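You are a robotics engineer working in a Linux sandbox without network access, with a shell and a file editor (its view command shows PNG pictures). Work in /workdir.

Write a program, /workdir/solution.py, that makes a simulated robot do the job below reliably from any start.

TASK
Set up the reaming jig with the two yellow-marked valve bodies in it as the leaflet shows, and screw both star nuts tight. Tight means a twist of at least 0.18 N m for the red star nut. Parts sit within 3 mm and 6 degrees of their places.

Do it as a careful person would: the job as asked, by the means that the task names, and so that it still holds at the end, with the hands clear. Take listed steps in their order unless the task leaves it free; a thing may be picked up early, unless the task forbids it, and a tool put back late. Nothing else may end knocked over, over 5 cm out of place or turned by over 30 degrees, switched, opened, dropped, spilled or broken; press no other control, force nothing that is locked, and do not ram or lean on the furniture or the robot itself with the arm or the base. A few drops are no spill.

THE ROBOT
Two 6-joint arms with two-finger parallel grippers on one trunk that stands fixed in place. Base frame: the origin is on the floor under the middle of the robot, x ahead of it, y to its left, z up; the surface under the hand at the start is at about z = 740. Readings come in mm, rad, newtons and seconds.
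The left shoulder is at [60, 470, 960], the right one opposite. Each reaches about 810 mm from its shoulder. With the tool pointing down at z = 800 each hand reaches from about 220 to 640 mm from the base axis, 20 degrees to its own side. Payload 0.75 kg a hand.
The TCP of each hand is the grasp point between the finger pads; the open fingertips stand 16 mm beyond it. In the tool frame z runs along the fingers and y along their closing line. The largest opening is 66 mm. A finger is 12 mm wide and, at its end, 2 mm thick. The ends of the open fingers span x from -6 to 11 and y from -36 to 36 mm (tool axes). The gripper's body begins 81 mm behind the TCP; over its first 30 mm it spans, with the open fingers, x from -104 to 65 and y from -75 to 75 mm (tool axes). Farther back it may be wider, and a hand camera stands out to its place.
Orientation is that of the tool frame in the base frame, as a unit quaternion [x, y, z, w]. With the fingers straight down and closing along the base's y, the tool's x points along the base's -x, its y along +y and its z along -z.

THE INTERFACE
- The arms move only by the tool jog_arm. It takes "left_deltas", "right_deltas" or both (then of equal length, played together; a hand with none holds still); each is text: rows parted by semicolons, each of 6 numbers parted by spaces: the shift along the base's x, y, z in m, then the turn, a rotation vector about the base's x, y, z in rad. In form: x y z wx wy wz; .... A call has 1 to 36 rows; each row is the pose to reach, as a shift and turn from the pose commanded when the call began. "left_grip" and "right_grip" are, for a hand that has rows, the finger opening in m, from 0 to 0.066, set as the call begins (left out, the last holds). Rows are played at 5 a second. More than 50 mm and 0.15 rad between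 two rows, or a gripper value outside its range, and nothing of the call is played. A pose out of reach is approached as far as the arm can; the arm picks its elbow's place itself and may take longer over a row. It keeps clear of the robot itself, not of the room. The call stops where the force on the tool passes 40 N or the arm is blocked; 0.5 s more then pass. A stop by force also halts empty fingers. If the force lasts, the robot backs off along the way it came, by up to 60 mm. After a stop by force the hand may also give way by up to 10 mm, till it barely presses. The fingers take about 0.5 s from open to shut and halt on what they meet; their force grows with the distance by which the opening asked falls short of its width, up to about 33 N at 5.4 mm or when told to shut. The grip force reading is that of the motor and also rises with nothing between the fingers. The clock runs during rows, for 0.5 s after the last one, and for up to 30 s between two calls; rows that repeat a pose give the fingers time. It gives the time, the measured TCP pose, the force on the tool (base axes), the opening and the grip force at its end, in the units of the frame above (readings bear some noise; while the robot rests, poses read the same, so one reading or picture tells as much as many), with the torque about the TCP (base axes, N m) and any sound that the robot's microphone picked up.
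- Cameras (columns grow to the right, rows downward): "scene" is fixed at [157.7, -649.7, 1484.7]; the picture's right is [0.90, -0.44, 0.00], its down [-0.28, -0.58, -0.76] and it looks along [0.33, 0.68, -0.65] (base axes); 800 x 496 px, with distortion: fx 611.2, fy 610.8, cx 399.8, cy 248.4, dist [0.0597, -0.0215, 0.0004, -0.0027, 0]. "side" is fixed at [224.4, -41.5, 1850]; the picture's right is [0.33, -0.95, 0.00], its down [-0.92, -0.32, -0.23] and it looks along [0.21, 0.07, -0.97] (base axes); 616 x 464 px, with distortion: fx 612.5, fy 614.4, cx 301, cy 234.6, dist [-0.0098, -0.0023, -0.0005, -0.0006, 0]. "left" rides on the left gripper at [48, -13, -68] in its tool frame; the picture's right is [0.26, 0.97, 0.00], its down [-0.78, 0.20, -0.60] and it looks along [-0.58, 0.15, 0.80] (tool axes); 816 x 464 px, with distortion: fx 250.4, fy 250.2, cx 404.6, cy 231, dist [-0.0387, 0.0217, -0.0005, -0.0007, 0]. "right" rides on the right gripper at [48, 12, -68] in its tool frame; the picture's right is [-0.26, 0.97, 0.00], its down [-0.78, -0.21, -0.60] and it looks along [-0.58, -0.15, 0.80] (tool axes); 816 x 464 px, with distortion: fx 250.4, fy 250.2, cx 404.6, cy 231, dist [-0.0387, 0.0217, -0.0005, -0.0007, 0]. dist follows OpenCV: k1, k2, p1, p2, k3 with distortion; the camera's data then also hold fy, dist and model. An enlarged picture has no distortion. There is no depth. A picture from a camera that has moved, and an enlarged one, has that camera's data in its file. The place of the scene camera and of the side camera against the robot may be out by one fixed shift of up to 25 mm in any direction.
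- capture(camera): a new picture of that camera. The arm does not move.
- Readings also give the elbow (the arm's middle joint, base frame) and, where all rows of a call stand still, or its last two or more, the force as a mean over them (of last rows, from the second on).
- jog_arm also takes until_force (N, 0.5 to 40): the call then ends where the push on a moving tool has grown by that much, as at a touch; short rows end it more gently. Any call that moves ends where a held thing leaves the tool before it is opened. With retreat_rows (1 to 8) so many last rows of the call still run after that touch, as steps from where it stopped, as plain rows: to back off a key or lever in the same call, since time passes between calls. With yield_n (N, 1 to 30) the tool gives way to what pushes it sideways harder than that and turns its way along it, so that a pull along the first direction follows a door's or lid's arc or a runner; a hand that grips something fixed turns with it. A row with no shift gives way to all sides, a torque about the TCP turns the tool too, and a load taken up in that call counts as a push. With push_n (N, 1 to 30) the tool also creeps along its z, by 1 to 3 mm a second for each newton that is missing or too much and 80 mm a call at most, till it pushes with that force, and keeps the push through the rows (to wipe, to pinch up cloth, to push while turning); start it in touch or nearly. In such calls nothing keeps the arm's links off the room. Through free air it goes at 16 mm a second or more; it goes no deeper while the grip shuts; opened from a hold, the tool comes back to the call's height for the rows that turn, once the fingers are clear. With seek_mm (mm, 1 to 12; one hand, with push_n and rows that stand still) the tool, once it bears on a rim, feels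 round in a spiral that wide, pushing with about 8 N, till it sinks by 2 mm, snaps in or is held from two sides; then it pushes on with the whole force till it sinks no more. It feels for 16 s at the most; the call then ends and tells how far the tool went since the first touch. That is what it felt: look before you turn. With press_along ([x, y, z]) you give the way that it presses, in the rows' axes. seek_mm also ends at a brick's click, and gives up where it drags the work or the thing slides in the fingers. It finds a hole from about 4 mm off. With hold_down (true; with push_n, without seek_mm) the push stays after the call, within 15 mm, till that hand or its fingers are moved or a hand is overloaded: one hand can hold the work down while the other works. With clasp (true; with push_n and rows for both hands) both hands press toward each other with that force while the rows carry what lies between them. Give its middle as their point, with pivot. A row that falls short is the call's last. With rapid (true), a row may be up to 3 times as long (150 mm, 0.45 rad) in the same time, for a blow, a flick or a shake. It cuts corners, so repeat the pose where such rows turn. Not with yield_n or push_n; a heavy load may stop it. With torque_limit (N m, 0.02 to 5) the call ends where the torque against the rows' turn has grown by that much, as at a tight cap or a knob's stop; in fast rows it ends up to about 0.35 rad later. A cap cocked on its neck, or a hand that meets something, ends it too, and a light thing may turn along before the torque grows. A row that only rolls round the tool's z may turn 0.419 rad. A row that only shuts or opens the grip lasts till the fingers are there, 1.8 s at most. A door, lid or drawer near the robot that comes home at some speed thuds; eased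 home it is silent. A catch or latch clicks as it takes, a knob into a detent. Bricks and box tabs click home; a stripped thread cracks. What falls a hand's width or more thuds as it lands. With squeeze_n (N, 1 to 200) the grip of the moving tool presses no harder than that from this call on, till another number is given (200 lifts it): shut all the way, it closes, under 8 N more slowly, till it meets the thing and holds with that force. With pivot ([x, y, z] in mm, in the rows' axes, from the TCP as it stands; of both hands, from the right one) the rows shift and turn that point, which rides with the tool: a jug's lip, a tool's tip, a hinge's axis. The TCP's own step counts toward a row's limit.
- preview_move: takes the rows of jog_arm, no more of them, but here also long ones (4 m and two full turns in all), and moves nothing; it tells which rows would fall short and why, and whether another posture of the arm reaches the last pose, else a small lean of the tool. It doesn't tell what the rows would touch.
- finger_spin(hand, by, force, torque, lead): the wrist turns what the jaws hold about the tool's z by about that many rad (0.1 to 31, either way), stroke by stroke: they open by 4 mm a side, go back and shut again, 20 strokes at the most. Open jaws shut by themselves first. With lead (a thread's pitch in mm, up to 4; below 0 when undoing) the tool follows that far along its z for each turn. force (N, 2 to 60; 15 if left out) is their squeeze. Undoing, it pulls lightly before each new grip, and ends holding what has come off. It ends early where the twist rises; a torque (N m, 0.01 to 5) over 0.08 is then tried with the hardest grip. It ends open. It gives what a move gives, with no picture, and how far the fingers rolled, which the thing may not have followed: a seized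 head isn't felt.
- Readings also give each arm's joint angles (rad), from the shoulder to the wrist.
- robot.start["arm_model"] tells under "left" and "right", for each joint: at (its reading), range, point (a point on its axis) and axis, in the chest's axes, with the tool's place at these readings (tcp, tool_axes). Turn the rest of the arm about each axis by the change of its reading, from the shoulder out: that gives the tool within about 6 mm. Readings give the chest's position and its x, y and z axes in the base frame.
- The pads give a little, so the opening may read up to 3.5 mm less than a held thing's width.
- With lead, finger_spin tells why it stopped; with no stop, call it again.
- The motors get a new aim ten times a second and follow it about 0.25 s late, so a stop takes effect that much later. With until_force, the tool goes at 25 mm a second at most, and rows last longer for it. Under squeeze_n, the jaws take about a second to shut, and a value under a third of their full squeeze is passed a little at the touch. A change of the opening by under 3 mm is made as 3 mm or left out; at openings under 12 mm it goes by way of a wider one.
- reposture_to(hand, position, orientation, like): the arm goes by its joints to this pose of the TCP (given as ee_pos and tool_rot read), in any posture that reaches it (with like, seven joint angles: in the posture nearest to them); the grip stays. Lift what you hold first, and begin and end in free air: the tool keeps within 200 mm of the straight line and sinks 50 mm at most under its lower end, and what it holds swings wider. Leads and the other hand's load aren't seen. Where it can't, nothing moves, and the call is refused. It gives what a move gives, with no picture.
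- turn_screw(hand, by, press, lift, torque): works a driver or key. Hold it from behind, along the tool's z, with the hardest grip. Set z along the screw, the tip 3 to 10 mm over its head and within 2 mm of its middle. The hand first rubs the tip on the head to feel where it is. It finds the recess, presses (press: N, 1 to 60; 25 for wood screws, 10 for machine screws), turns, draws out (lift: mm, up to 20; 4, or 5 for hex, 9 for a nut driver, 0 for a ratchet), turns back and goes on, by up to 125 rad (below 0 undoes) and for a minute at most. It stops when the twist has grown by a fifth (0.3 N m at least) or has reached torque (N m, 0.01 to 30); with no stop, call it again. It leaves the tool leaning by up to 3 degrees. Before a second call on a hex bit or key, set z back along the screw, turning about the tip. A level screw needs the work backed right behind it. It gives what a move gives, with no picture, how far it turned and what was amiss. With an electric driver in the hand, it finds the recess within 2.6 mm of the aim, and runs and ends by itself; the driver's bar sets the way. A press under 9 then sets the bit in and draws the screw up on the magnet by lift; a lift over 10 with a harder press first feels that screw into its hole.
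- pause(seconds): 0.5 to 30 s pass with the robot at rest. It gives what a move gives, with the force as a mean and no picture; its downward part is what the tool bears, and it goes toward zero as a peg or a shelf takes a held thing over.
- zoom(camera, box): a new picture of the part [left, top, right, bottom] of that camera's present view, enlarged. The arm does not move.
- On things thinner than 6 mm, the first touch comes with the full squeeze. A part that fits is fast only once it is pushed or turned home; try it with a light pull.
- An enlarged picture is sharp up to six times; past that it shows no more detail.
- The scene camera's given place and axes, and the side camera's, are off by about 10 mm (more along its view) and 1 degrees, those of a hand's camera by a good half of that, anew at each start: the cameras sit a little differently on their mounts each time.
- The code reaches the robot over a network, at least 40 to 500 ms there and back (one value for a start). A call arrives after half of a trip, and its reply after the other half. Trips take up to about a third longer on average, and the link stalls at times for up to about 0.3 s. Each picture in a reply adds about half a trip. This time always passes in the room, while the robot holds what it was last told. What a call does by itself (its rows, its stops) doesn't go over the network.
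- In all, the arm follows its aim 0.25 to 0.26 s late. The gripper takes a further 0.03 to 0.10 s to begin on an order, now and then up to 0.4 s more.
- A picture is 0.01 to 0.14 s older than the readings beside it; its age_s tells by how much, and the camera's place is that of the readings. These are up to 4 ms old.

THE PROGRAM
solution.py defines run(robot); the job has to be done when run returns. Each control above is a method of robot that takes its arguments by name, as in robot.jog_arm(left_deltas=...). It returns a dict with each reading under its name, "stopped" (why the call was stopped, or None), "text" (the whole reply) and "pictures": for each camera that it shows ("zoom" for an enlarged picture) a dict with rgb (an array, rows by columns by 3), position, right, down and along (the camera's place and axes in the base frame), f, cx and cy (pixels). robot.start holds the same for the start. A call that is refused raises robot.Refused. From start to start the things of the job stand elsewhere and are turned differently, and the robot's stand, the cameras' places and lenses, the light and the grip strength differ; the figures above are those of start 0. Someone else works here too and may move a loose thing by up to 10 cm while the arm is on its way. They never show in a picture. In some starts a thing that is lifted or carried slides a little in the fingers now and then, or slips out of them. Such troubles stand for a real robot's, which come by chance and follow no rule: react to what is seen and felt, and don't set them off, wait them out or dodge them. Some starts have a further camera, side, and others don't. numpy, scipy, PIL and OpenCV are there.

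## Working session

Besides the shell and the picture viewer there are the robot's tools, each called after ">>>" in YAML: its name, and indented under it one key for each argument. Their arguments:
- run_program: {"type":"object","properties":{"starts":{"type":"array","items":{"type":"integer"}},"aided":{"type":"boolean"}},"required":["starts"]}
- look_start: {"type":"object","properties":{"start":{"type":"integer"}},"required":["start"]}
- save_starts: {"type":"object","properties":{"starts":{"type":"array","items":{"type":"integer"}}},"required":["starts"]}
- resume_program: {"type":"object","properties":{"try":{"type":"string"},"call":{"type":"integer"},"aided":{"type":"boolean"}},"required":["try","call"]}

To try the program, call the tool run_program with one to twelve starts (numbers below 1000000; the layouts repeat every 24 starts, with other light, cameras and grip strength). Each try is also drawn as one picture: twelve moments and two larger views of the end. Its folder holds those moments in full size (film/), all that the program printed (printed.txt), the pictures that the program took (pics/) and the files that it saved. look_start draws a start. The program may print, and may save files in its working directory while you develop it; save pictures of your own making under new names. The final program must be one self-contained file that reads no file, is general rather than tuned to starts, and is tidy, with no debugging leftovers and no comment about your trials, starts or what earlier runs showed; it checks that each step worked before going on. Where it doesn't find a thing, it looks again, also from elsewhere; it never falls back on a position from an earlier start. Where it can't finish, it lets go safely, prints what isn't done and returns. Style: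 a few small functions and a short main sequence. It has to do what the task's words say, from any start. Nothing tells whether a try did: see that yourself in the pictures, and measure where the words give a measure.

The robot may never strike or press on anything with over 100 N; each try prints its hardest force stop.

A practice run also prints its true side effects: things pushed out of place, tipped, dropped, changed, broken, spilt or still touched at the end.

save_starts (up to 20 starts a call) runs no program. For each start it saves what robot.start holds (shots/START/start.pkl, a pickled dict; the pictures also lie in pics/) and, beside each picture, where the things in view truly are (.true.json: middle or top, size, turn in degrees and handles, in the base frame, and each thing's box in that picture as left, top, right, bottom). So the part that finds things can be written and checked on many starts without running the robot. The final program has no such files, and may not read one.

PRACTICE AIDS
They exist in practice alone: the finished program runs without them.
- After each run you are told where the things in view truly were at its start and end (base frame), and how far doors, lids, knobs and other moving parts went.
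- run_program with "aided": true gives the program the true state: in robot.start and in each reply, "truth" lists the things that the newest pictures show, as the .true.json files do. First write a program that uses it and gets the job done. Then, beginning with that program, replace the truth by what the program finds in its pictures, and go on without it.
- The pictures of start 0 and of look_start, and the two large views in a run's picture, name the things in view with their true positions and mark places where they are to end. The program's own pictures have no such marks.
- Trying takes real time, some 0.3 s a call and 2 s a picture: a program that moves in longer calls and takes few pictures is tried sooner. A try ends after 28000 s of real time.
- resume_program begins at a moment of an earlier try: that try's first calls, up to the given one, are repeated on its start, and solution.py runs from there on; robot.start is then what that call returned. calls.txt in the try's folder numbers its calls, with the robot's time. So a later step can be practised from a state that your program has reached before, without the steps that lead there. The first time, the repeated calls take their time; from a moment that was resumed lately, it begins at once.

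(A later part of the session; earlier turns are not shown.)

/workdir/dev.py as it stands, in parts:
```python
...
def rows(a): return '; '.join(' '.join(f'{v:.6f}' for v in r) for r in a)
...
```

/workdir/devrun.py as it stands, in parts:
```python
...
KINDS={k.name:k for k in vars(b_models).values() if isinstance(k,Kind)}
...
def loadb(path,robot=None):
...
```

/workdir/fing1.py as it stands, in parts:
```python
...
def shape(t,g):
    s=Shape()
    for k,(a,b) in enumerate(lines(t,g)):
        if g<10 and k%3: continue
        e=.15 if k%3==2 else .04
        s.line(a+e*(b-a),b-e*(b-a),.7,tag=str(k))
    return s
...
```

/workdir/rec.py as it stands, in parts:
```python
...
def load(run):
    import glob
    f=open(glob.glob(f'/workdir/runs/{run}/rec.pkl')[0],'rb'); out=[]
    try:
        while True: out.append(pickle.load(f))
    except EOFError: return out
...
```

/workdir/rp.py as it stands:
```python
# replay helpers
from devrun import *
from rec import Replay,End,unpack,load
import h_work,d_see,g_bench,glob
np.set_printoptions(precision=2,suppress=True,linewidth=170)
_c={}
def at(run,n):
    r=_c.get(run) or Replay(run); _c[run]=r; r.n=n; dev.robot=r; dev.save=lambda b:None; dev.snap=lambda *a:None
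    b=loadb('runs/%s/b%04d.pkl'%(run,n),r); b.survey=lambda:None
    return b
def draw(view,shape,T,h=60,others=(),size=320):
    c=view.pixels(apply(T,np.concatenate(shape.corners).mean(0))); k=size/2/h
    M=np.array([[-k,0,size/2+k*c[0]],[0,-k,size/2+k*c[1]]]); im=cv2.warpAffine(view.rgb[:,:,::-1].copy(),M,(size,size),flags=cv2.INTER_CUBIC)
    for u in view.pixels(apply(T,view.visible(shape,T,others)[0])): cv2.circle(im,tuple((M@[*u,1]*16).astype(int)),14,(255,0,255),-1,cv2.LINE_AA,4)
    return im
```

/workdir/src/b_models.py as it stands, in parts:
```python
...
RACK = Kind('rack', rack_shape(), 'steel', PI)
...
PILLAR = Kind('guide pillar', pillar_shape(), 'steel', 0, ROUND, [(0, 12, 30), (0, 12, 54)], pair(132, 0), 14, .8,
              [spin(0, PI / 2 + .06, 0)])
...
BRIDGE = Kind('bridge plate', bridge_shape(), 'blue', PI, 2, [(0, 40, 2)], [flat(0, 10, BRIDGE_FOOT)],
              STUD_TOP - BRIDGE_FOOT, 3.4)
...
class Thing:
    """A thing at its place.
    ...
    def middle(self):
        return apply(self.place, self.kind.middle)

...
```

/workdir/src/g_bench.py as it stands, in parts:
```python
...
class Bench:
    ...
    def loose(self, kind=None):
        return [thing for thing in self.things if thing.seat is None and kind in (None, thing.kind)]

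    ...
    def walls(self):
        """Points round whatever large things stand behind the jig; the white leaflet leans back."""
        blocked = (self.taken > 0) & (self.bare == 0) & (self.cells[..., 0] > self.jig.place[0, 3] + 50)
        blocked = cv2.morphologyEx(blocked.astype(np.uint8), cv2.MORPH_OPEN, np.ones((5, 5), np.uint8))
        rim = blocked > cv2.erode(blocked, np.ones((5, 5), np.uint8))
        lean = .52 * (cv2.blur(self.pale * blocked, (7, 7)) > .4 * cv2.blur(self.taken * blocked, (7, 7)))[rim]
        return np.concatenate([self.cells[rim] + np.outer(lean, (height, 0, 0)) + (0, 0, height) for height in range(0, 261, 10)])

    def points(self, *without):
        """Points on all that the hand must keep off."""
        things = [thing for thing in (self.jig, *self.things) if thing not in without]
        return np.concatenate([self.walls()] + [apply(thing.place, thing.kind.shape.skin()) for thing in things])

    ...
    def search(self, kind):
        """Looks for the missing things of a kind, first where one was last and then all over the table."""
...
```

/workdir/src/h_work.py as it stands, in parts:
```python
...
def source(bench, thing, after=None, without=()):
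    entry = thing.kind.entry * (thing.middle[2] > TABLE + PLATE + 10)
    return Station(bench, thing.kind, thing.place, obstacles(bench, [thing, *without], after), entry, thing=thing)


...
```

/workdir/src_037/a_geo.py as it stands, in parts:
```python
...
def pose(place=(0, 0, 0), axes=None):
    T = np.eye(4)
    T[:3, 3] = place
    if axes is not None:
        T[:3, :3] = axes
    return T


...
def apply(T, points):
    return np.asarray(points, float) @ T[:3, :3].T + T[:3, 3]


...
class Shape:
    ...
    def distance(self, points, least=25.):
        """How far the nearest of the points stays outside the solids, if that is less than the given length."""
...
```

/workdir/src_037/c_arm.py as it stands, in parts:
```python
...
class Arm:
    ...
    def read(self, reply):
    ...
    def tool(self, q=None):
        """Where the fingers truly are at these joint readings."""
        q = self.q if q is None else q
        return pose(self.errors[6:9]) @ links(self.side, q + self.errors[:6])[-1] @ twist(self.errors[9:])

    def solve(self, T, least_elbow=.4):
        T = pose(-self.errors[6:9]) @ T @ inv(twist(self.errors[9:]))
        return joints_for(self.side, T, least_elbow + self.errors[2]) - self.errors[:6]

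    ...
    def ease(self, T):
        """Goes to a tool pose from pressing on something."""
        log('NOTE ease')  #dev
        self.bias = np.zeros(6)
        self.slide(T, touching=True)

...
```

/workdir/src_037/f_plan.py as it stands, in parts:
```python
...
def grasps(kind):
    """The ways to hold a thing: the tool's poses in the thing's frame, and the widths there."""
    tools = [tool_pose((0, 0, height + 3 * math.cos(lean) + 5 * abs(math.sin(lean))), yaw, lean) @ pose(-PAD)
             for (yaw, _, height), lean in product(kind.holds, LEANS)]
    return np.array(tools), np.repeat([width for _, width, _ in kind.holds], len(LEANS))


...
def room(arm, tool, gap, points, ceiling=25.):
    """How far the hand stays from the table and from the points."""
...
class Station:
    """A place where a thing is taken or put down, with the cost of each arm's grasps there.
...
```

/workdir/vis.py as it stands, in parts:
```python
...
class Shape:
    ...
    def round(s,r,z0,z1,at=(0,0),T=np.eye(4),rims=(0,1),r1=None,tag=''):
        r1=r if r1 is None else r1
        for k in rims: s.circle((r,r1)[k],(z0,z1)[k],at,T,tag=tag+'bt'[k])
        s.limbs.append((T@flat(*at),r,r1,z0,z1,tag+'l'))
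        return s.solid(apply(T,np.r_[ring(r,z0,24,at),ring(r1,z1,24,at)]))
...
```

```bash
cd /workdir; for s in 172 190; do echo "== $s"; grep -h "NOTE\|TROUBLE\|gone\|Error\|File" runs/038_start$s/log.txt | grep -v "ease\|dropped\|lost" | cut -c1-135 | awk '{k=$3" "$4" "$5" "$6" "$7" "$8; if(k!=p) print; p=k}' | tail -24; done
```

```text
== 172
 256   524 NOTE DROP [426.4 94.9 791.9]
 271   549 NOTE examined 2 0.78 <450.8 99.2 748.7 y-170.0 t86.6> [-1.0 0.0 -0.1] ([475.0, 113.0, 749.0], -75.0)
 304   627 NOTE DROP [442.9 -27.6 823.4]
 319   654 NOTE examined 3 0.66 <445.7 -70.0 749.4 y60.6 t85.6> [-1.0 0.0 -0.1] ([429.0, -92.0, 749.0], -55.0)
 405   848 TROUBLE the guide pillar does not show
 418   872 NOTE examined 3 0.61 <358.8 208.3 748.4 y-90.0 t86.6> [-1.0 0.0 -0.1] ([350.0, 242.0, 749.0], 173.0)
 455   958 TROUBLE stopped in row 4 (right hand): the held thing left the tool; the commanded pose is now the measured one
 469   981 NOTE examined 3 0.80 <601.3 -189.6 739.2 y-151.1 t0.3> [-0.0 0.0 1.0] ([595.0, -172.0, 765.0], -148.0)
 479  1020 NOTE DROP [542.4 -54.6 816.7]
 494  1047 NOTE examined 3 0.81 <551.2 -61.8 760.8 y-93.4 t0.2> [-0.0 0.0 1.0] ([537.0, -53.0, 785.0], -92.0)
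 520  1112   gone valve body <725.5 -404.0 738.6 y-29.7 t0.1>
 520  1112 TROUBLE the valve body has gone
 533  1137 NOTE examined 3 0.81 <677.4 -373.0 739.7 y-23.1 t0.3> [0.0 0.0 1.0] ([677.0, -375.0, 765.0], -22.0)
 571  1231 NOTE DROP [504.6 -65.0 893.0]
 586  1260 NOTE examined 2 0.45 <446.6 -37.1 817.0 y-35.2 t11.3> [0.1 -0.1 1.0] ([457.0, -32.0, 799.0], 142.0)
 595  1300 NOTE examined 2 0.88 <459.9 -39.7 791.8 y-38.3 t21.7> [0.4 -0.1 0.9] ([457.0, -32.0, 799.0], 142.0)
 730  1561 NOTE DROP [521.5 -186.6 890.4]
 751  1593 NOTE examined 2 0.91 <579.1 -99.3 739.6 y-0.0 t0.0> [-0.0 -0.0 1.0] ([578.0, -92.0, 744.0], 154.0)
 751  1593 TROUBLE no hand can take the washer
 751  1593 NOTE step back washer no hand can take the washer
 801  1709 NOTE DROP [467.5 -117.6 862.0]
 874  1875 NOTE missing [467.0 -111.0 771.0] [333.0 202.0 751.0]
1031  2185 NOTE examined 3 0.80 <466.8 -116.6 759.2 y0.0 t0.1> [-0.0 0.0 1.0] ([466.0, -111.0, 771.0], 173.0)
1051  2225 NOTE LIMIT
== 190
 560  1260 NOTE examined 2 0.81 <640.7 71.7 748.7 y-19.9 t86.3> [-1.0 0.0 -0.1] ([607.0, 75.0, 749.0], -96.0)
 563  1280 TROUBLE the guide bush does not show
 576  1307 NOTE examined 3 0.91 <606.2 62.4 738.7 y-0.0 t0.1> [0.0 0.0 1.0] ([602.0, 55.0, 751.0], 66.0)
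 592  1346 TROUBLE a guide pillar is not at its seat yet
 592  1346 NOTE step back guide pillar a guide pillar is not at its seat yet
 596  1356   gone guide pillar <640.7 71.7 748.7 y-19.9 t86.3>
 596  1356 TROUBLE the guide pillar has gone
 609  1384 NOTE examined 3 0.81 <645.5 144.2 749.0 y10.0 t86.6> [-1.0 -0.0 -0.1] ([612.0, 134.0, 749.0], -80.0)
 709  1598 NOTE DROP [506.8 -170.5 781.8]
 724  1623 NOTE examined 3 0.84 <513.1 -167.8 741.3 y131.2 t0.1> [0.0 0.0 1.0] ([517.0, -165.0, 765.0], 130.0)
 794  1748 TROUBLE out of reach
 817  1795 NOTE DROP [484.9 -51.5 889.2]
 833  1831 NOTE examined 3 0.40 <429.4 131.7 790.6 y124.2 t39.7> [0.3 0.6 -0.8] ([424.0, 131.0, 761.0], -60.0)
 850  1898 NOTE examined 3 0.40 <426.3 129.6 749.8 y151.7 t0.4> [0.0 0.0 1.0] ([424.0, 131.0, 761.0], -60.0)
 897  2032 NOTE examined 3 0.41 <430.8 130.3 788.8 y122.0 t34.4> [0.3 0.5 -0.8] ([424.0, 131.0, 761.0], -60.0)
 909  2074 NOTE missing [424.0 131.0 761.0] [509.0 100.0 798.0]
 926  2118 NOTE examined 3 0.43 <429.6 131.6 791.1 y122.3 t38.2> [0.2 0.6 -0.8] ([424.0, 131.0, 761.0], -60.0)
 943  2186 NOTE examined 3 0.43 <455.8 142.7 765.3 y121.1 t86.4> [-0.0 -1.0 0.1] ([424.0, 131.0, 761.0], -60.0)
 979  2285 NOTE examined 3 0.43 <428.6 129.5 790.4 y118.0 t33.1> [0.3 0.5 -0.8] ([424.0, 131.0, 761.0], -60.0)
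 996  2338 NOTE examined 3 0.46 <425.6 135.4 792.8 y116.9 t33.2> [0.2 0.5 -0.8] ([424.0, 131.0, 761.0], -60.0)
1000  2365 TROUBLE no valve body was found
1000  2365 NOTE step back valve body no valve body was found
1042  2471 NOTE examined 3 0.41 <461.1 117.5 761.5 y-150.3 t87.4> [0.9 0.4 -0.0] ([424.0, 131.0, 761.0], -60.0)
1051  2518 NOTE LIMIT
```

```bash
cd /workdir; cat > t46.py <<'E'
from rp import *
dev.quiet=True
for a in sys.argv[1:]:
    run,n,kn=a.split(':'); b=at(run,int(n)); kind=globals()[kn]
    t=b.loose(kind)[0]; s=source(b,t); c0=s.costs.copy(); N=len(s.tools); rows=[]
    print(a,'jig',b.jig.place[:2,3],'thing',t.middle,t.place[2,:3],'ease',s.ease(),'fail',len(b.failures),[(u.kind.name[-4:],u.middle[:2].round()) for u in b.loose() if 1<norm(u.middle-t.middle)<150],'wall',(lambda w:w[norm(w[:,:2]-t.middle[:2],axis=1).argmin()])(b.walls()))
    for k in range(2*N):
        for j in np.nonzero(c0[k]<np.inf)[0]:
            arm=b.arms[k//N]; tool=s.tools[k%N,j]
            rows.append((room(arm,tool,grasps(kind)[1][k%N]+14,s.points),c0[k,j],k//N,(k%N)//len(LEANS),round(np.degrees(LEANS[k%N%len(LEANS)])),j,tool[:3,2],arm.solve(tool)))
    rows.sort(key=lambda r:-r[0]); print(len(rows))
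    for r in rows[:4]: print('  %.1f %.1f'%r[:2],*r[2:])
E
ls runs/038_start173 runs/038_start183 runs/038_start189 | grep pkl | tr '\n' ' ' | sed 's/.pkl//g'; OMP_NUM_THREADS=1 python t46.py 038_start173:252:VEE 038_start183:265:VEE 038_start189:408:VALVE
```

```text
b0032 b0071 b0096 b0137 b0143 b0153 b0205 b0225 b0233 b0252 rec b0035 b0070 b0095 b0137 b0171 b0223 b0232 b0265 rec b0032 b0054 b0084 b0107 b0130 b0164 b0210 b0224 b0278 b0326 b0353 b0381 b0390 b0408 b0513 b0534 b0616 b0692 b0789 b0822 b0846 b0894 b0908 b0964 b0991 b1006 rec 038_start173:252:VEE jig [504.91 -39.33] thing [428.33  39.94 743.92] [-0.  1. -0.] ease inf fail 1 [] wall [690. -20. 740.]
68
  0.2 7.5 0 0 -90 10 [ 0.08 -0.07 -0.99] [ 0.87  0.98  1.01 -0.03  1.06 -1.37]
  -0.6 7.5 0 0 -80 10 [-0.03 -0.2  -0.98] [ 0.81  0.96  1.06  0.18  1.02 -1.58]
  -0.9 7.6 0 0 90 17 [ 0.08 -0.07 -0.99] [ 0.86  0.98  1.01 -0.03  1.07  1.76]
  -1.0 6.5 0 0 -67 4 [-0.01 -0.5  -0.87] [ 0.73  0.86  1.37  0.64  0.67 -2.07]
038_start183:265:VEE jig [526.03 -53.8 ] thing [658.75  -8.48 749.99] [ 0.   -0.01  1.  ] ease inf fail 2 [] wall [700. -10. 740.]
0
038_start189:408:VALVE jig [516.51 -41.88] thing [641.71  18.16 766.48] [-0.    0.01  1.  ] ease inf fail 1 [] wall [730.  20. 740.]
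37
  -5.0 4.7 0 16 45 0 [ 0.53 -0.46 -0.71] [ 0.68  1.14  0.76  0.03  0.47 -0.06]
  -5.8 6.2 0 17 45 1 [ 0.52 -0.5  -0.69] [ 0.66  1.12  0.82  0.16  0.42 -0.01]
  -8.1 6.5 0 15 45 2 [ 0.57 -0.44 -0.69] [ 0.69  1.11  0.82 -0.09  0.41 -0.13]
  -10.8 7.0 0 16 50 1 [ 0.42 -0.66 -0.63] [ 0.59  1.13  0.83  0.76  0.46 -0.8 ]
```

```bash
cd /workdir; python - <<'E'
import pickle,glob
s=pickle.load(open(sorted(glob.glob('shots/*/start.pkl'))[0],'rb'))
m=s['arm_model']['right']
for j in (m['joints'] if 'joints' in m else m): print(j if not isinstance(j,str) else (j,m[j]))
E
grep -h "NOTE\|TROUBLE\|MOVE" runs/038_start189/log.txt | grep -v "ease\|dropped\|lost" | awk '$1>=380' | cut -c1-125 | awk '{k=$3" "$4" "$5" "$6" "$7" "$8; if(k!=p) print; p=k}' | head -24;  grep -h "MOVE\|gone\|new" runs/038_start183/log.txt | awk '$1>=32' | cut -c1-190
```

```text
('at', [1.08455, 0.49201, 0.0, 0.82746, 0.00052, 1.83766, 1.07774])
('range', [[-3.05433, 3.05433], [-1.81514, 1.22173], [0.0, 0.0], [0.03491, 3.10669], [-3.05433, 3.05433], [-1.8326, 2.19911], [-3.05433, 3.05433]])
('point', [[60.0, -470.0, -48.1], [60.0, -470.0, 0.0], [60.0, -470.0, 0.0], [150.8, -298.3, 236.3], [241.3, -127.0, 286.0], [286.6, -41.4, 310.8], [285.7, -42.8, 206.1]])
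('axis', [[0.0, 0.0, 1.0], [-0.8841, 0.4673, 0.0], [0.0, 0.0, 0.0], [-0.8841, 0.4673, 0.0], [0.4526, 0.8563, 0.2486], [-0.8842, 0.4672, 0.0005], [-0.0077, -0.0136, -0.9999]])
('slides', [False, False, False, False, False, False, False])
('tcp', [285.1, -44.1, 111.1])
('tool_axes', [[-1.0, -0.006, 0.007], [-0.0061, 0.9999, -0.0135], [-0.0069, -0.0136, -0.9999]])
 381   805 MOVE valve body <631.9 -73.8 741.6 y83.1 t1.1> relay <448.0 -278.0 739.2 y-135.0 t0.0> right 27 5.65 <622.1 -74.5 
 390   822 TROUBLE the valve body is not between the fingers
 408   864 NOTE examined 3 0.81 <630.5 20.2 740.6 y79.4 t0.4> [-0.0 0.0 1.0] ([636.0, 11.0, 765.0], 81.0)
 408   864 TROUBLE no hand can take the valve body
 408   864 NOTE step back valve body no hand can take the valve body
 408   864 MOVE valve body <526.5 8.1 773.0 y-89.9 t0.0> relay <428.8 -270.0 739.2 y90.0 t0.0> right 27 5.64 <517.3 5.7 825.2
 420   919 NOTE DROP [522.4 -43.6 817.0]
 436   946 NOTE examined 3 0.53 <527.8 -45.4 760.6 y-91.3 t0.5> [0.0 0.0 1.0] ([504.0, -52.0, 794.0], -90.0)
 497  1106 NOTE missing [636.0 11.0 765.0] [504.0 -52.0 794.0]
 497  1106 MOVE guide pillar <526.4 90.1 760.0 y45.4 t0.0> relay <410.0 0.0 754.0 y0.0 t0.0> left 12 3.14 <526.2 90.4 831.7 y
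 513  1135 MOVE guide pillar <410.4 0.3 754.0 y52.5 t0.0> [-132.0 10.0] <526.4 90.1 760.0 y-89.9 t0.0> left 12 0.32 <410.2 0.
 561  1245 NOTE examined 3 0.51 <528.3 -45.3 759.8 y-91.3 t0.4> [0.0 0.0 1.0] ([504.0, -52.0, 794.0], -90.0)
 612  1372 NOTE examined 3 0.50 <528.9 -46.8 760.3 y-95.1 t0.1> [-0.0 -0.0 1.0] ([504.0, -52.0, 794.0], -90.0)
 616  1400 TROUBLE no hand can take the valve body
 645  1484 NOTE examined 3 0.52 <530.8 -46.3 758.7 y-92.2 t0.1> [0.0 -0.0 1.0] ([504.0, -52.0, 794.0], -90.0)
 692  1614 TROUBLE no hand can take the valve body
 721  1700 NOTE examined 3 0.52 <529.4 -44.7 758.0 y-89.5 t0.2> [-0.0 0.0 1.0] ([504.0, -52.0, 794.0], -90.0)
 762  1805 NOTE examined 2 0.71 <530.6 -49.4 776.6 y168.3 t24.7> [-0.4 -0.0 0.9] ([504.0, -52.0, 794.0], -90.0)
 762  1805 MOVE valve body <530.6 -49.4 776.6 y168.3 t24.7> [-50.0 10.0] <526.5 8.1 773.0 y-89.9 t0.0> right 27 3.92 <503.4 -
 789  1868 TROUBLE the valve body is not in its seat
 799  1898 MOVE valve body <522.8 6.8 770.3 y-86.7 t18.0> [50.0 10.0] <526.6 -91.9 773.0 y-89.9 t0.0> right 27 3.64 <521.5 14
 822  1946 TROUBLE no hand can take the valve body
 822  1946 NOTE step back valve body no hand can take the valve body
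 846  2024 TROUBLE no hand can take the valve body
  32    63   new vee block <601.1 230.9 740.4 y124.0 t0.0> 967.93 []
  32    63   new vee block <538.9 287.5 739.1 y81.3 t0.1> 1002.20 []
  32    63   new vee block <307.0 129.1 739.5 y27.0 t0.2> 613.75 []
  32    63   new valve body <619.1 -170.1 740.8 y21.1 t0.1> 4110.30 []
  32    63   new vee block <628.1 -57.7 739.9 y76.9 t0.1> 1392.06 []
  32    63   new vee block <600.6 21.8 740.4 y144.4 t0.1> 1246.07 []
  32    63   new vee block <537.8 181.8 739.5 y129.5 t0.1> 586.76 []
  32    63   new rack <455.4 263.8 740.9 y115.8 t0.1> 546.97 []
  32    63   new guide pillar <466.4 241.1 758.8 y115.8 t0.1> 546.97 []
  32    63   new guide pillar <444.6 286.3 758.7 y115.8 t0.2> 546.97 []
  32    63   new star nut <647.6 -383.9 739.5 y0.0 t0.0> 1189.83 []
  32    63   new guide bush <570.9 -274.3 739.9 y0.0 t0.1> 1286.21 []
  32    63   new star nut <592.7 -455.3 739.9 y-0.0 t0.0> 1482.30 []
  32    63   new guide bush <498.7 -312.4 737.7 y0.0 t0.0> 1745.09 []
  32    63   new bridge plate <388.5 -124.2 737.0 y118.3 t0.9> 467.60 []
  32    63   new valve body <483.4 -467.6 738.9 y49.0 t0.2> 1314.00 []
  32    63   new washer <389.7 -339.5 739.2 y-0.0 t0.0> 1240.94 []
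  32    63   new washer <643.4 -233.5 738.8 y-0.0 t0.0> 636.74 []
  32    63 MOVE vee block <601.3 20.1 739.3 y144.4 t0.1> relay <410.0 -10.0 740.0 y90.0 t0.0> right 30 21.28 <596.5 13.1 772.8 y-144.5 t46.4> <403.2 -10.0 772.3 y180.0 t45.0>
  35   100   gone vee block <601.3 20.1 739.3 y144.4 t0.1>
  35   100 TROUBLE the vee block has gone
  48   146   new vee block <658.8 -8.4 737.0 y145.5 t0.4> 344.25 []
  48   146 MOVE vee block <304.1 128.2 738.7 y28.2 t0.5> [77.0 10.0] <544.1 -129.3 753.0 y6.1 t0.0> right 30 7.93 <307.2 122.5 771.0 y-61.8 t44.5> <544.8 -136.1 785.3 y-83.9 t45.0>
  70   191 MOVE vee block <602.5 230.2 739.3 y118.3 t0.3> [-77.0 10.0] <527.8 23.8 753.0 y6.1 t0.0> left 14 5.94 <596.9 240.4 763.2 y-62.0 t45.0> <516.3 22.6 776.9 y6.1 t45.0>
  95   250 MOVE vee block <537.2 285.9 739.3 y83.8 t0.3> relay <380.0 70.0 740.0 y45.0 t0.0> left 30 4.98 <540.7 285.5 770.2 y173.8 t0.3> <382.4 67.6 771.0 y135.0 t0.0>
 114   292 MOVE vee block <380.1 69.9 739.3 y44.9 t0.0> [-23.0 10.0] <533.5 -29.9 753.0 y6.1 t0.0> right 14 2.42 <373.4 63.2 765.5 y44.9 t30.0> <524.1 -30.9 779.2 y6.1 t30.0>
 137   343 MOVE vee block <539.0 180.0 738.7 y129.5 t0.4> relay <410.0 -10.0 740.0 y90.0 t0.0> left 14 4.86 <540.0 179.0 767.2 y129.5 t8.3> <410.0 -11.6 768.5 y90.0 t8.0>
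 158   392 MOVE vee block <409.8 -9.8 739.5 y90.0 t0.1> [23.0 10.0] <538.4 -75.6 753.0 y6.1 t0.0> right 14 1.63 <409.8 -19.2 765.6 y89.9 t30.1> <529.0 -76.6 779.2 y6.1 t30.0>
 186   466 MOVE vee block <535.4 -76.8 754.7 y5.5 t13.9> relay <350.0 -210.0 740.0 y135.0 t0.0> right 14 6.74 <530.5 -77.2 781.3 y5.6 t27.1> <342.2 -202.2 764.6 y-45.0 t41.0>
 202   510 MOVE vee block <350.0 -210.7 738.8 y-45.3 t0.1> [-50.0 -17.0] <503.8 -5.9 753.0 y-83.9 t0.0> right 30 2.60 <356.7 -204.0 768.5 y-135.3 t30.1> <494.4 -6.9 782.7 y6.1 t30.0>
 223   548 MOVE vee block <632.1 -61.8 738.6 y76.5 t0.8> [50.0 -17.0] <514.4 -105.3 753.0 y-83.9 t0.0> right 30 7.70 <627.5 -65.1 773.1 y-174.5 t33.1> <510.9 -105.7 786.1 y-173.9 t30.0>
 245   597 MOVE vee block <630.6 -54.9 738.3 y77.7 t0.3> [50.0 -17.0] <514.4 -105.3 753.0 y-83.9 t0.0> right 30 7.06 <618.7 -55.5 768.4 y-12.5 t38.8> <503.9 -106.4 781.7 y6.1 t37.0>
```

```bash
cd /workdir; cat > t47.py <<'E'
# which moved places cannot be taken from (bare jig)?  writes moved.pkl
from devrun import *
import time,h_work
dev.quiet=True
def one(i):
    b=loadb('sv/%d.pkl'%i); b.failures=[]; rng=np.random.default_rng(i); out=[]; pts=None
    for t in b.loose():
        if t.kind in (RACK,PILLAR,BRIDGE): continue
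        pts=b.points(t)
        for _ in range(6):
            a,d=rng.uniform(0,2*PI),rng.uniform(45,100); P=pose((d*np.cos(a),d*np.sin(a),0))@t.place
            if P[0,3]<250 or t.kind.shape.distance(apply(inv(P),pts))<12: continue
            u=Thing(t.kind,P); s=Station(b,t.kind,P,b.points(*b.loose()),0,thing=u)
            out.append((i,t.kind.name,P,s.ease()))
    return out
if __name__=='__main__':
    from multiprocessing import Pool
    with Pool(2) as p: R=sum(p.map(one,range(24),1),[])
    pickle.dump(R,open('moved.pkl','wb'))
    for k in KINDS:
        r=[x for x in R if x[1]==k]
        if r: print(k,len(r),'inf %.3f'%np.mean([x[3]==np.inf for x in r]),'>8 %.3f'%np.mean([8<x[3]<np.inf for x in r]))
    bad=[x for x in R if x[3]==np.inf]
    D=[min(norm(x[2][:2,3]-(60,s*470)) for s in (1,-1)) for x in bad]
    print(len(bad),len(R),np.histogram(D,[0,600,660,680,700,710,720,730,740,750,770,900])[0])
E
time OMP_NUM_THREADS=1 python t47.py; for r in 033 036 037 038; do grep -l "has gone\|lies otherwise\|not between" runs/${r}_*/log.txt | wc -l; done
```

```text
vee block 485 inf 0.012 >8 0.000
valve body 175 inf 0.057 >8 0.006
guide bush 186 inf 0.016 >8 0.000
washer 175 inf 0.017 >8 0.006
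star nut 183 inf 0.000 >8 0.000
22 1204 [0 1 0 1 1 2 1 1 7 4 4]
4
9
8
10
real	0m37.276s
user	0m59.433s
sys	0m8.203s
```

```bash
cd /workdir; python - <<'E'
import glob,re
for f in sorted(glob.glob('runs/03[678]_*/log.txt')):
    L=open(f).read().splitlines(); mv=None; out=[]; n=0; drop=False
    for l in L:
        if ' MOVE ' in l: mv=l; n+=1; drop=False
        if 'NOTE DROP' in l: drop=True
        if 'gripped' in l: g=l.split(); 
        if 'TROUBLE' in l: tr=l
        if 'NOTE lost' in l and not drop:
            P=re.findall(r'<([^>]*)>',mv); a=P[0].split(); b=re.findall(r'<([^>]*)>',l)[0].split()
            d=((float(a[0])-float(b[0]))**2+(float(a[1])-float(b[1]))**2)**.5
            row=re.search(r'row (\d+)',tr)
            out.append('%s#%d:%s t%s +%dcalls r%s d%d dz%d'%(mv.split('MOVE ')[1].split(' <')[0].split()[-1][:4],n,l.split()[0],a[4][1:-2],int(l.split()[0])-int(g[0]),row[1] if row else '-',d,float(b[2])-float(a[2])))
    if out: print(f[5:17],n,'; '.join(out))
E
```

```text
036_start120 19 bush#18:408 t0 +2calls r8 d93 dz118
036_start136 24 bloc#1:41 t0 +1calls r4 d0 dz22; bloc#6:148 t0 +1calls r4 d3 dz21
037_start156 24 bloc#1:45 t0 +3calls r7 d214 dz58
037_start165 15 pill#8:226 t0 +1calls r5 d2 dz32; body#12:309 t0 +2calls r7 d45 dz48; body#14:361 t0 +2calls r11 d70 dz82
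038_start172 38 body#17:455 t0 +1calls r4 d3 dz21
038_start173 11 bloc#7:153 t0 +2calls r5 d11 dz48; bloc#11:233 t89 +1calls r5 d2 dz26
038_start180 27 plat#17:437 t0 +2calls r5 d10 dz71
038_start181 32 nut#28:651 t0 +2calls r20 d339 dz57; nut#31:718 t89 +2calls r11 d71 dz121
038_start183 11 bloc#7:171 t0 +3calls r7 d145 dz61
038_start186 31 body#14:350 t0 +2calls r4 d52 dz38
038_start188 29 body#11:265 t0 +1calls r4 d1 dz24; bush#18:431 t0 +1calls r5 d1 dz22; wash#23:556 t0 +2calls r7 d98 dz68; wash#24:576 t0 +2calls r4 d45 dz58; nut#26:631 t0 +2calls r8 d131 dz49
038_start189 25 body#22:880 t0 +5calls r2 d200 dz-27
```

```bash
cd /workdir; ls; wc src/*; cat build.py
```

```text
__pycache__
aims.py
b8.pkl
build.py
cal_030_start1.pkl
cal_030_start2.pkl
cal_all.pkl
calls.py
col1.py
crop.py
dev.py
dev_solution.py
dev_stress.py
devlog.py
devrun.py
dims.py
dims2.py
ed.py
ex1.py
final.py
fing0.py
fing1.py
fits_029_start1.pkl
fits_029_start4.pkl
fr.pkl
fric.py
fric2.py
fric3.py
fric4.py
fric5.py
hull.py
hull12.pkl
hull5.pkl
kin.py
layouts.pkl
layouts.py
lg.py
m.py
meas1.py
meas2.py
meas3.py
meas4.py
meas5.py
mem.txt
mm.py
mont.py
mont2.py
mounts.pkl
moved.pkl
o1.txt
o2.txt
pics
prev.npy
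rec.py
resume.txt
rp.py
runs
seats
shots
solution.py
src
src_015
src_022
src_030
src_034
src_037
start0
sv
t1.py
t10.py
t11.py
t12.py
t13.py
t14.py
t15.py
t16.py
t17.py
t18.py
t19.py
t2.py
t20.py
t21.py
t22.py
t23.py
t24.py
t25.py
t26.py
t27.py
t28.py
t29.py
t3.py
t30.py
t31.py
t32.py
t33.py
t34.py
t35.py
t36.py
t37.py
t38.py
t39.py
t4.py
t40.py
t41.py
t42.py
t43.py
t44.py
t45.py
t46.py
t47.py
t5.py
t6.py
t7.py
t8.py
t9.py
t_arm.py
t_bench.py
t_plan.py
t_see.py
tl.py
tq.py
view
vis.py
      0       0       0 src/__pycache__
    286    1585   11968 src/a_geo.py
    181    1123    8007 src/b_models.py
    224    1574   11966 src/c_arm.py
    289    2178   16129 src/d_see.py
    131     953    7055 src/f_plan.py
    312    2120   17932 src/g_bench.py
    536    3294   25440 src/h_work.py
   1959   12827   98497 total
import re
out=[]
for f in 'a_geo b_models c_arm d_see f_plan g_bench h_work'.split():
    for l in open('/workdir/src/%s.py'%f):
        if l.rstrip().endswith('#dev'): continue
        out.append(l)
s=''.join(out)
s=re.sub(r'\n{4,}','\n\n\n',s)
open('/workdir/final.py','w').write(s); print(len(s.splitlines()),'lines'); compile(s,'final','exec')wc: src/__pycache__: Is a directory
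```

```bash
cd /workdir; cat src/f_plan.py
```

```text
from d_see import *  #dev


# ---------------------------------------------------------------- choosing grasps and ways

LEANS = np.radians([0] + [k * lean for lean in (8, 16, 23, 30, 37, 41, 45, 50, 55, 67, 80, 90, 127, 135, 143) for k in (1, -1)] + [180])
PAD = np.array([PAD_X, 0, TIP - 3])
TAKING_PLAY, PUTTING_PLAY, EXTRA_MOVE = 14., 6., 2.5
Move = namedtuple('Move', 'source target arm width grasp take put cost')


@lru_cache
def grasps(kind):
    """The ways to hold a thing: the tool's poses in the thing's frame, and the widths there."""
    tools = [tool_pose((0, 0, height + 3 * math.cos(lean) + 5 * abs(math.sin(lean))), yaw, lean) @ pose(-PAD)
             for (yaw, _, height), lean in product(kind.holds, LEANS)]
    return np.array(tools), np.repeat([width for _, width, _ in kind.holds], len(LEANS))


@lru_cache
def variants(kind, askew):
    """For each grasp, the tool's poses that give it and their extra costs.

    They differ by the thing's symmetry; askew, also by small turns that the thing follows as the fingers shut.
    """
    roll = 13 * DEG if kind.holds[0][2] > 5 else 5 * DEG
    tweaks = list(product((0, roll, -roll), (0, .33, -.33) if kind is VEE else (0,))) if askew else [(0, 0)]
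    turns = np.array([spin(0, 0, 2 * PI * k / kind.turns) for k in range(kind.turns)])
    tools = [turns[:, None] @ spin(0, 0, skew) @ grasps(kind)[0] @ pose(PAD) @ pose((0, 0, -9 * abs(r)), turn(r, 0, 0)) @ pose(-PAD)
             for r, skew in tweaks]
    return np.concatenate(tools).swapaxes(0, 1), np.repeat([1.5 * (r != 0) + 2.5 * (skew != 0) for r, skew in tweaks], kind.turns)


def room(arm, tool, gap, points, ceiling=25.):
    """How far the hand stays from the table and from the points."""
    fingers, palm, back = finger_shape(round(gap)), palm_shape(arm.side), inv(tool)
    tips = apply(tool, np.concatenate(fingers.corners[::2]))[:, 2].min()
    lowest = apply(tool, np.concatenate(palm.corners + fingers.corners[1::2]))[:, 2].min()
    points = points[points[:, 2] > min(tips - 1, lowest - ceiling)]
    inside = apply(back, points)
    return min(fingers.distance(inside[points[:, 2] > tips - 1], ceiling), palm.distance(inside, ceiling + 4) - 4,
               lowest - TABLE - 4, ceiling if tips > TABLE - 2.5 else -1)


def strain(arm, tools, rise):
    """How awkward it is for the arm to work at each of these tool poses and straight above it."""
    costs, fair = np.full(tools.shape[:-2], np.inf), (np.abs(tools[..., 2, 1]) < .4) & (tools[..., 2, 2] < 0)
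    if fair.any():
        tools = tools[fair]
        low, high = arm.solve(tools), arm.solve(raised(tools, rise))
        margin = np.minimum(np.minimum(low, high) - LOWEST, HIGHEST - np.maximum(low, high))
        sight = tools[:, 2, :3] @ unit(PAD - arm.mount[:3, 3])
        cost = (np.arccos(-tools[:, 2, 2].clip(-1, 1)) / (45 * DEG)) ** 2 + (np.maximum(0., sight + .75) / .35) ** 2
        cost += (np.maximum(1 - margin / .35, 0) ** 2).sum(1) * 1.5 + (np.maximum(1 - margin[:, 2] / .2, 0) * 2) ** 2 + (low[:, 5] / 4) ** 2
        possible = (margin.min(1) > 0) & (np.abs(low - high).max(1) < .6) & arm.aloft(tools, 15) & arm.aloft(tools @ pose((0, 0, -20)), 5)
        costs[fair] = np.where(possible, cost, np.inf)
    return costs


class Station:
    """A place where a thing is taken or put down, with the cost of each arm's grasps there.

    The costs start as the arm's strain alone; what tight room adds is worked out as it is needed.
    """

    def __init__(self, bench, kind, place, points, entry, play=TAKING_PLAY, seat=None, thing=None):
        self.arms, self.kind, self.place, self.play, self.seat, self.thing = bench.arms, kind, place, play, seat, thing
        self.entry, self.rise = entry, max(22., entry + 14)
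        self.points = points[norm(points[:, :2] - place[:2, 3], axis=1) < 280]
        self.own = apply(place, kind.shape.skin())
        tools, extra = variants(kind, thing is not None)
        self.tools, extra = place @ tools, extra + 3 * (place[2, 2] < .9)
        self.costs = np.concatenate([strain(arm, self.tools, self.rise) + extra + bench.grudge(arm, self.tools) for arm in self.arms])
        self.least, self.checked = self.costs.min(1), np.zeros(self.costs.shape, bool)

    def choice(self, k):
        """The arm, the grasp's number and the tool's pose of a row's cheapest variant."""
        side, index = divmod(k, len(self.tools))
        return self.arms[side], index, self.tools[index, self.costs[k].argmin()]

    def confirm(self, k):
        """Whether a row's cost is final; if not, works out more of it."""
        (arm, index, tool), best = self.choice(k), self.costs[k].argmin()
        if self.checked[k, best]:
            return True
        space = 12. if palm_shape(arm.side).distance(apply(inv(tool), self.own), 6) > 5 else 0.
        for height in (0, self.rise / 2):
            space = space > .5 and room(arm, raised(tool, height), grasps(self.kind)[1][index] + self.play, self.points, space)
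        self.costs[k, best] += (6 / (space + .5)) ** 2 - .23 if space > .5 else np.inf
        self.least[k], self.checked[k, best] = self.costs[k].min(), True
        return False

    def ease(self):
        """The cost of the best of all grasps here."""
        while self.least.min() < np.inf and not self.confirm(self.least.argmin()):
            pass
        return self.least.min()


def cheapest_chain(sources, stops, seat, direct):
    """By the costs as they stand: the legs from a source by way of stops to a seat, as (from, to, row)."""
    stations = [seat, *stops]
    table = np.array([station.least for station in stations])
    ahead = np.r_[0, np.full(len(stops), np.inf)]
    for _ in range(3):
        ahead[1:] = (table[1:] + (table + ahead[:, None]).min(0)).min(1) + EXTRA_MOVE
    table += ahead[:, None]
    choices = table if direct else np.r_[np.full_like(table[:1], np.inf), table[1:]]
    here, legs = min(sources, key=lambda source: (source.least + choices.min(0)).min()), []
    while here is not seat:
        total = choices + here.least
        if total.min() == np.inf:
            return []
        i, k = np.unravel_index(total.argmin(), total.shape)
        legs.append((here, stations[i], k))
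        here, choices = stations[i], table
    return legs


def route(sources, stops, seat, direct=True):
    """The first move on the cheapest way from one of the sources to a seat, with the cost of the whole way; or None."""
    while True:
        legs = cheapest_chain(sources, stops, seat, direct)
        if not legs:
            return None
        if all(station.confirm(k) for *ends, k in legs for station in ends):
            source, target, k = legs[0]
            (arm, index, take), put = source.choice(k), target.choice(k)[2]
            turned = source.costs[k].argmin() % source.kind.turns
            cost = sum(a.least[row] + b.least[row] + EXTRA_MOVE for a, b, row in legs) - EXTRA_MOVE
            return Move(source, target, arm, grasps(source.kind)[1][index], variants(source.kind, False)[0][index, turned], take, put, cost)
```

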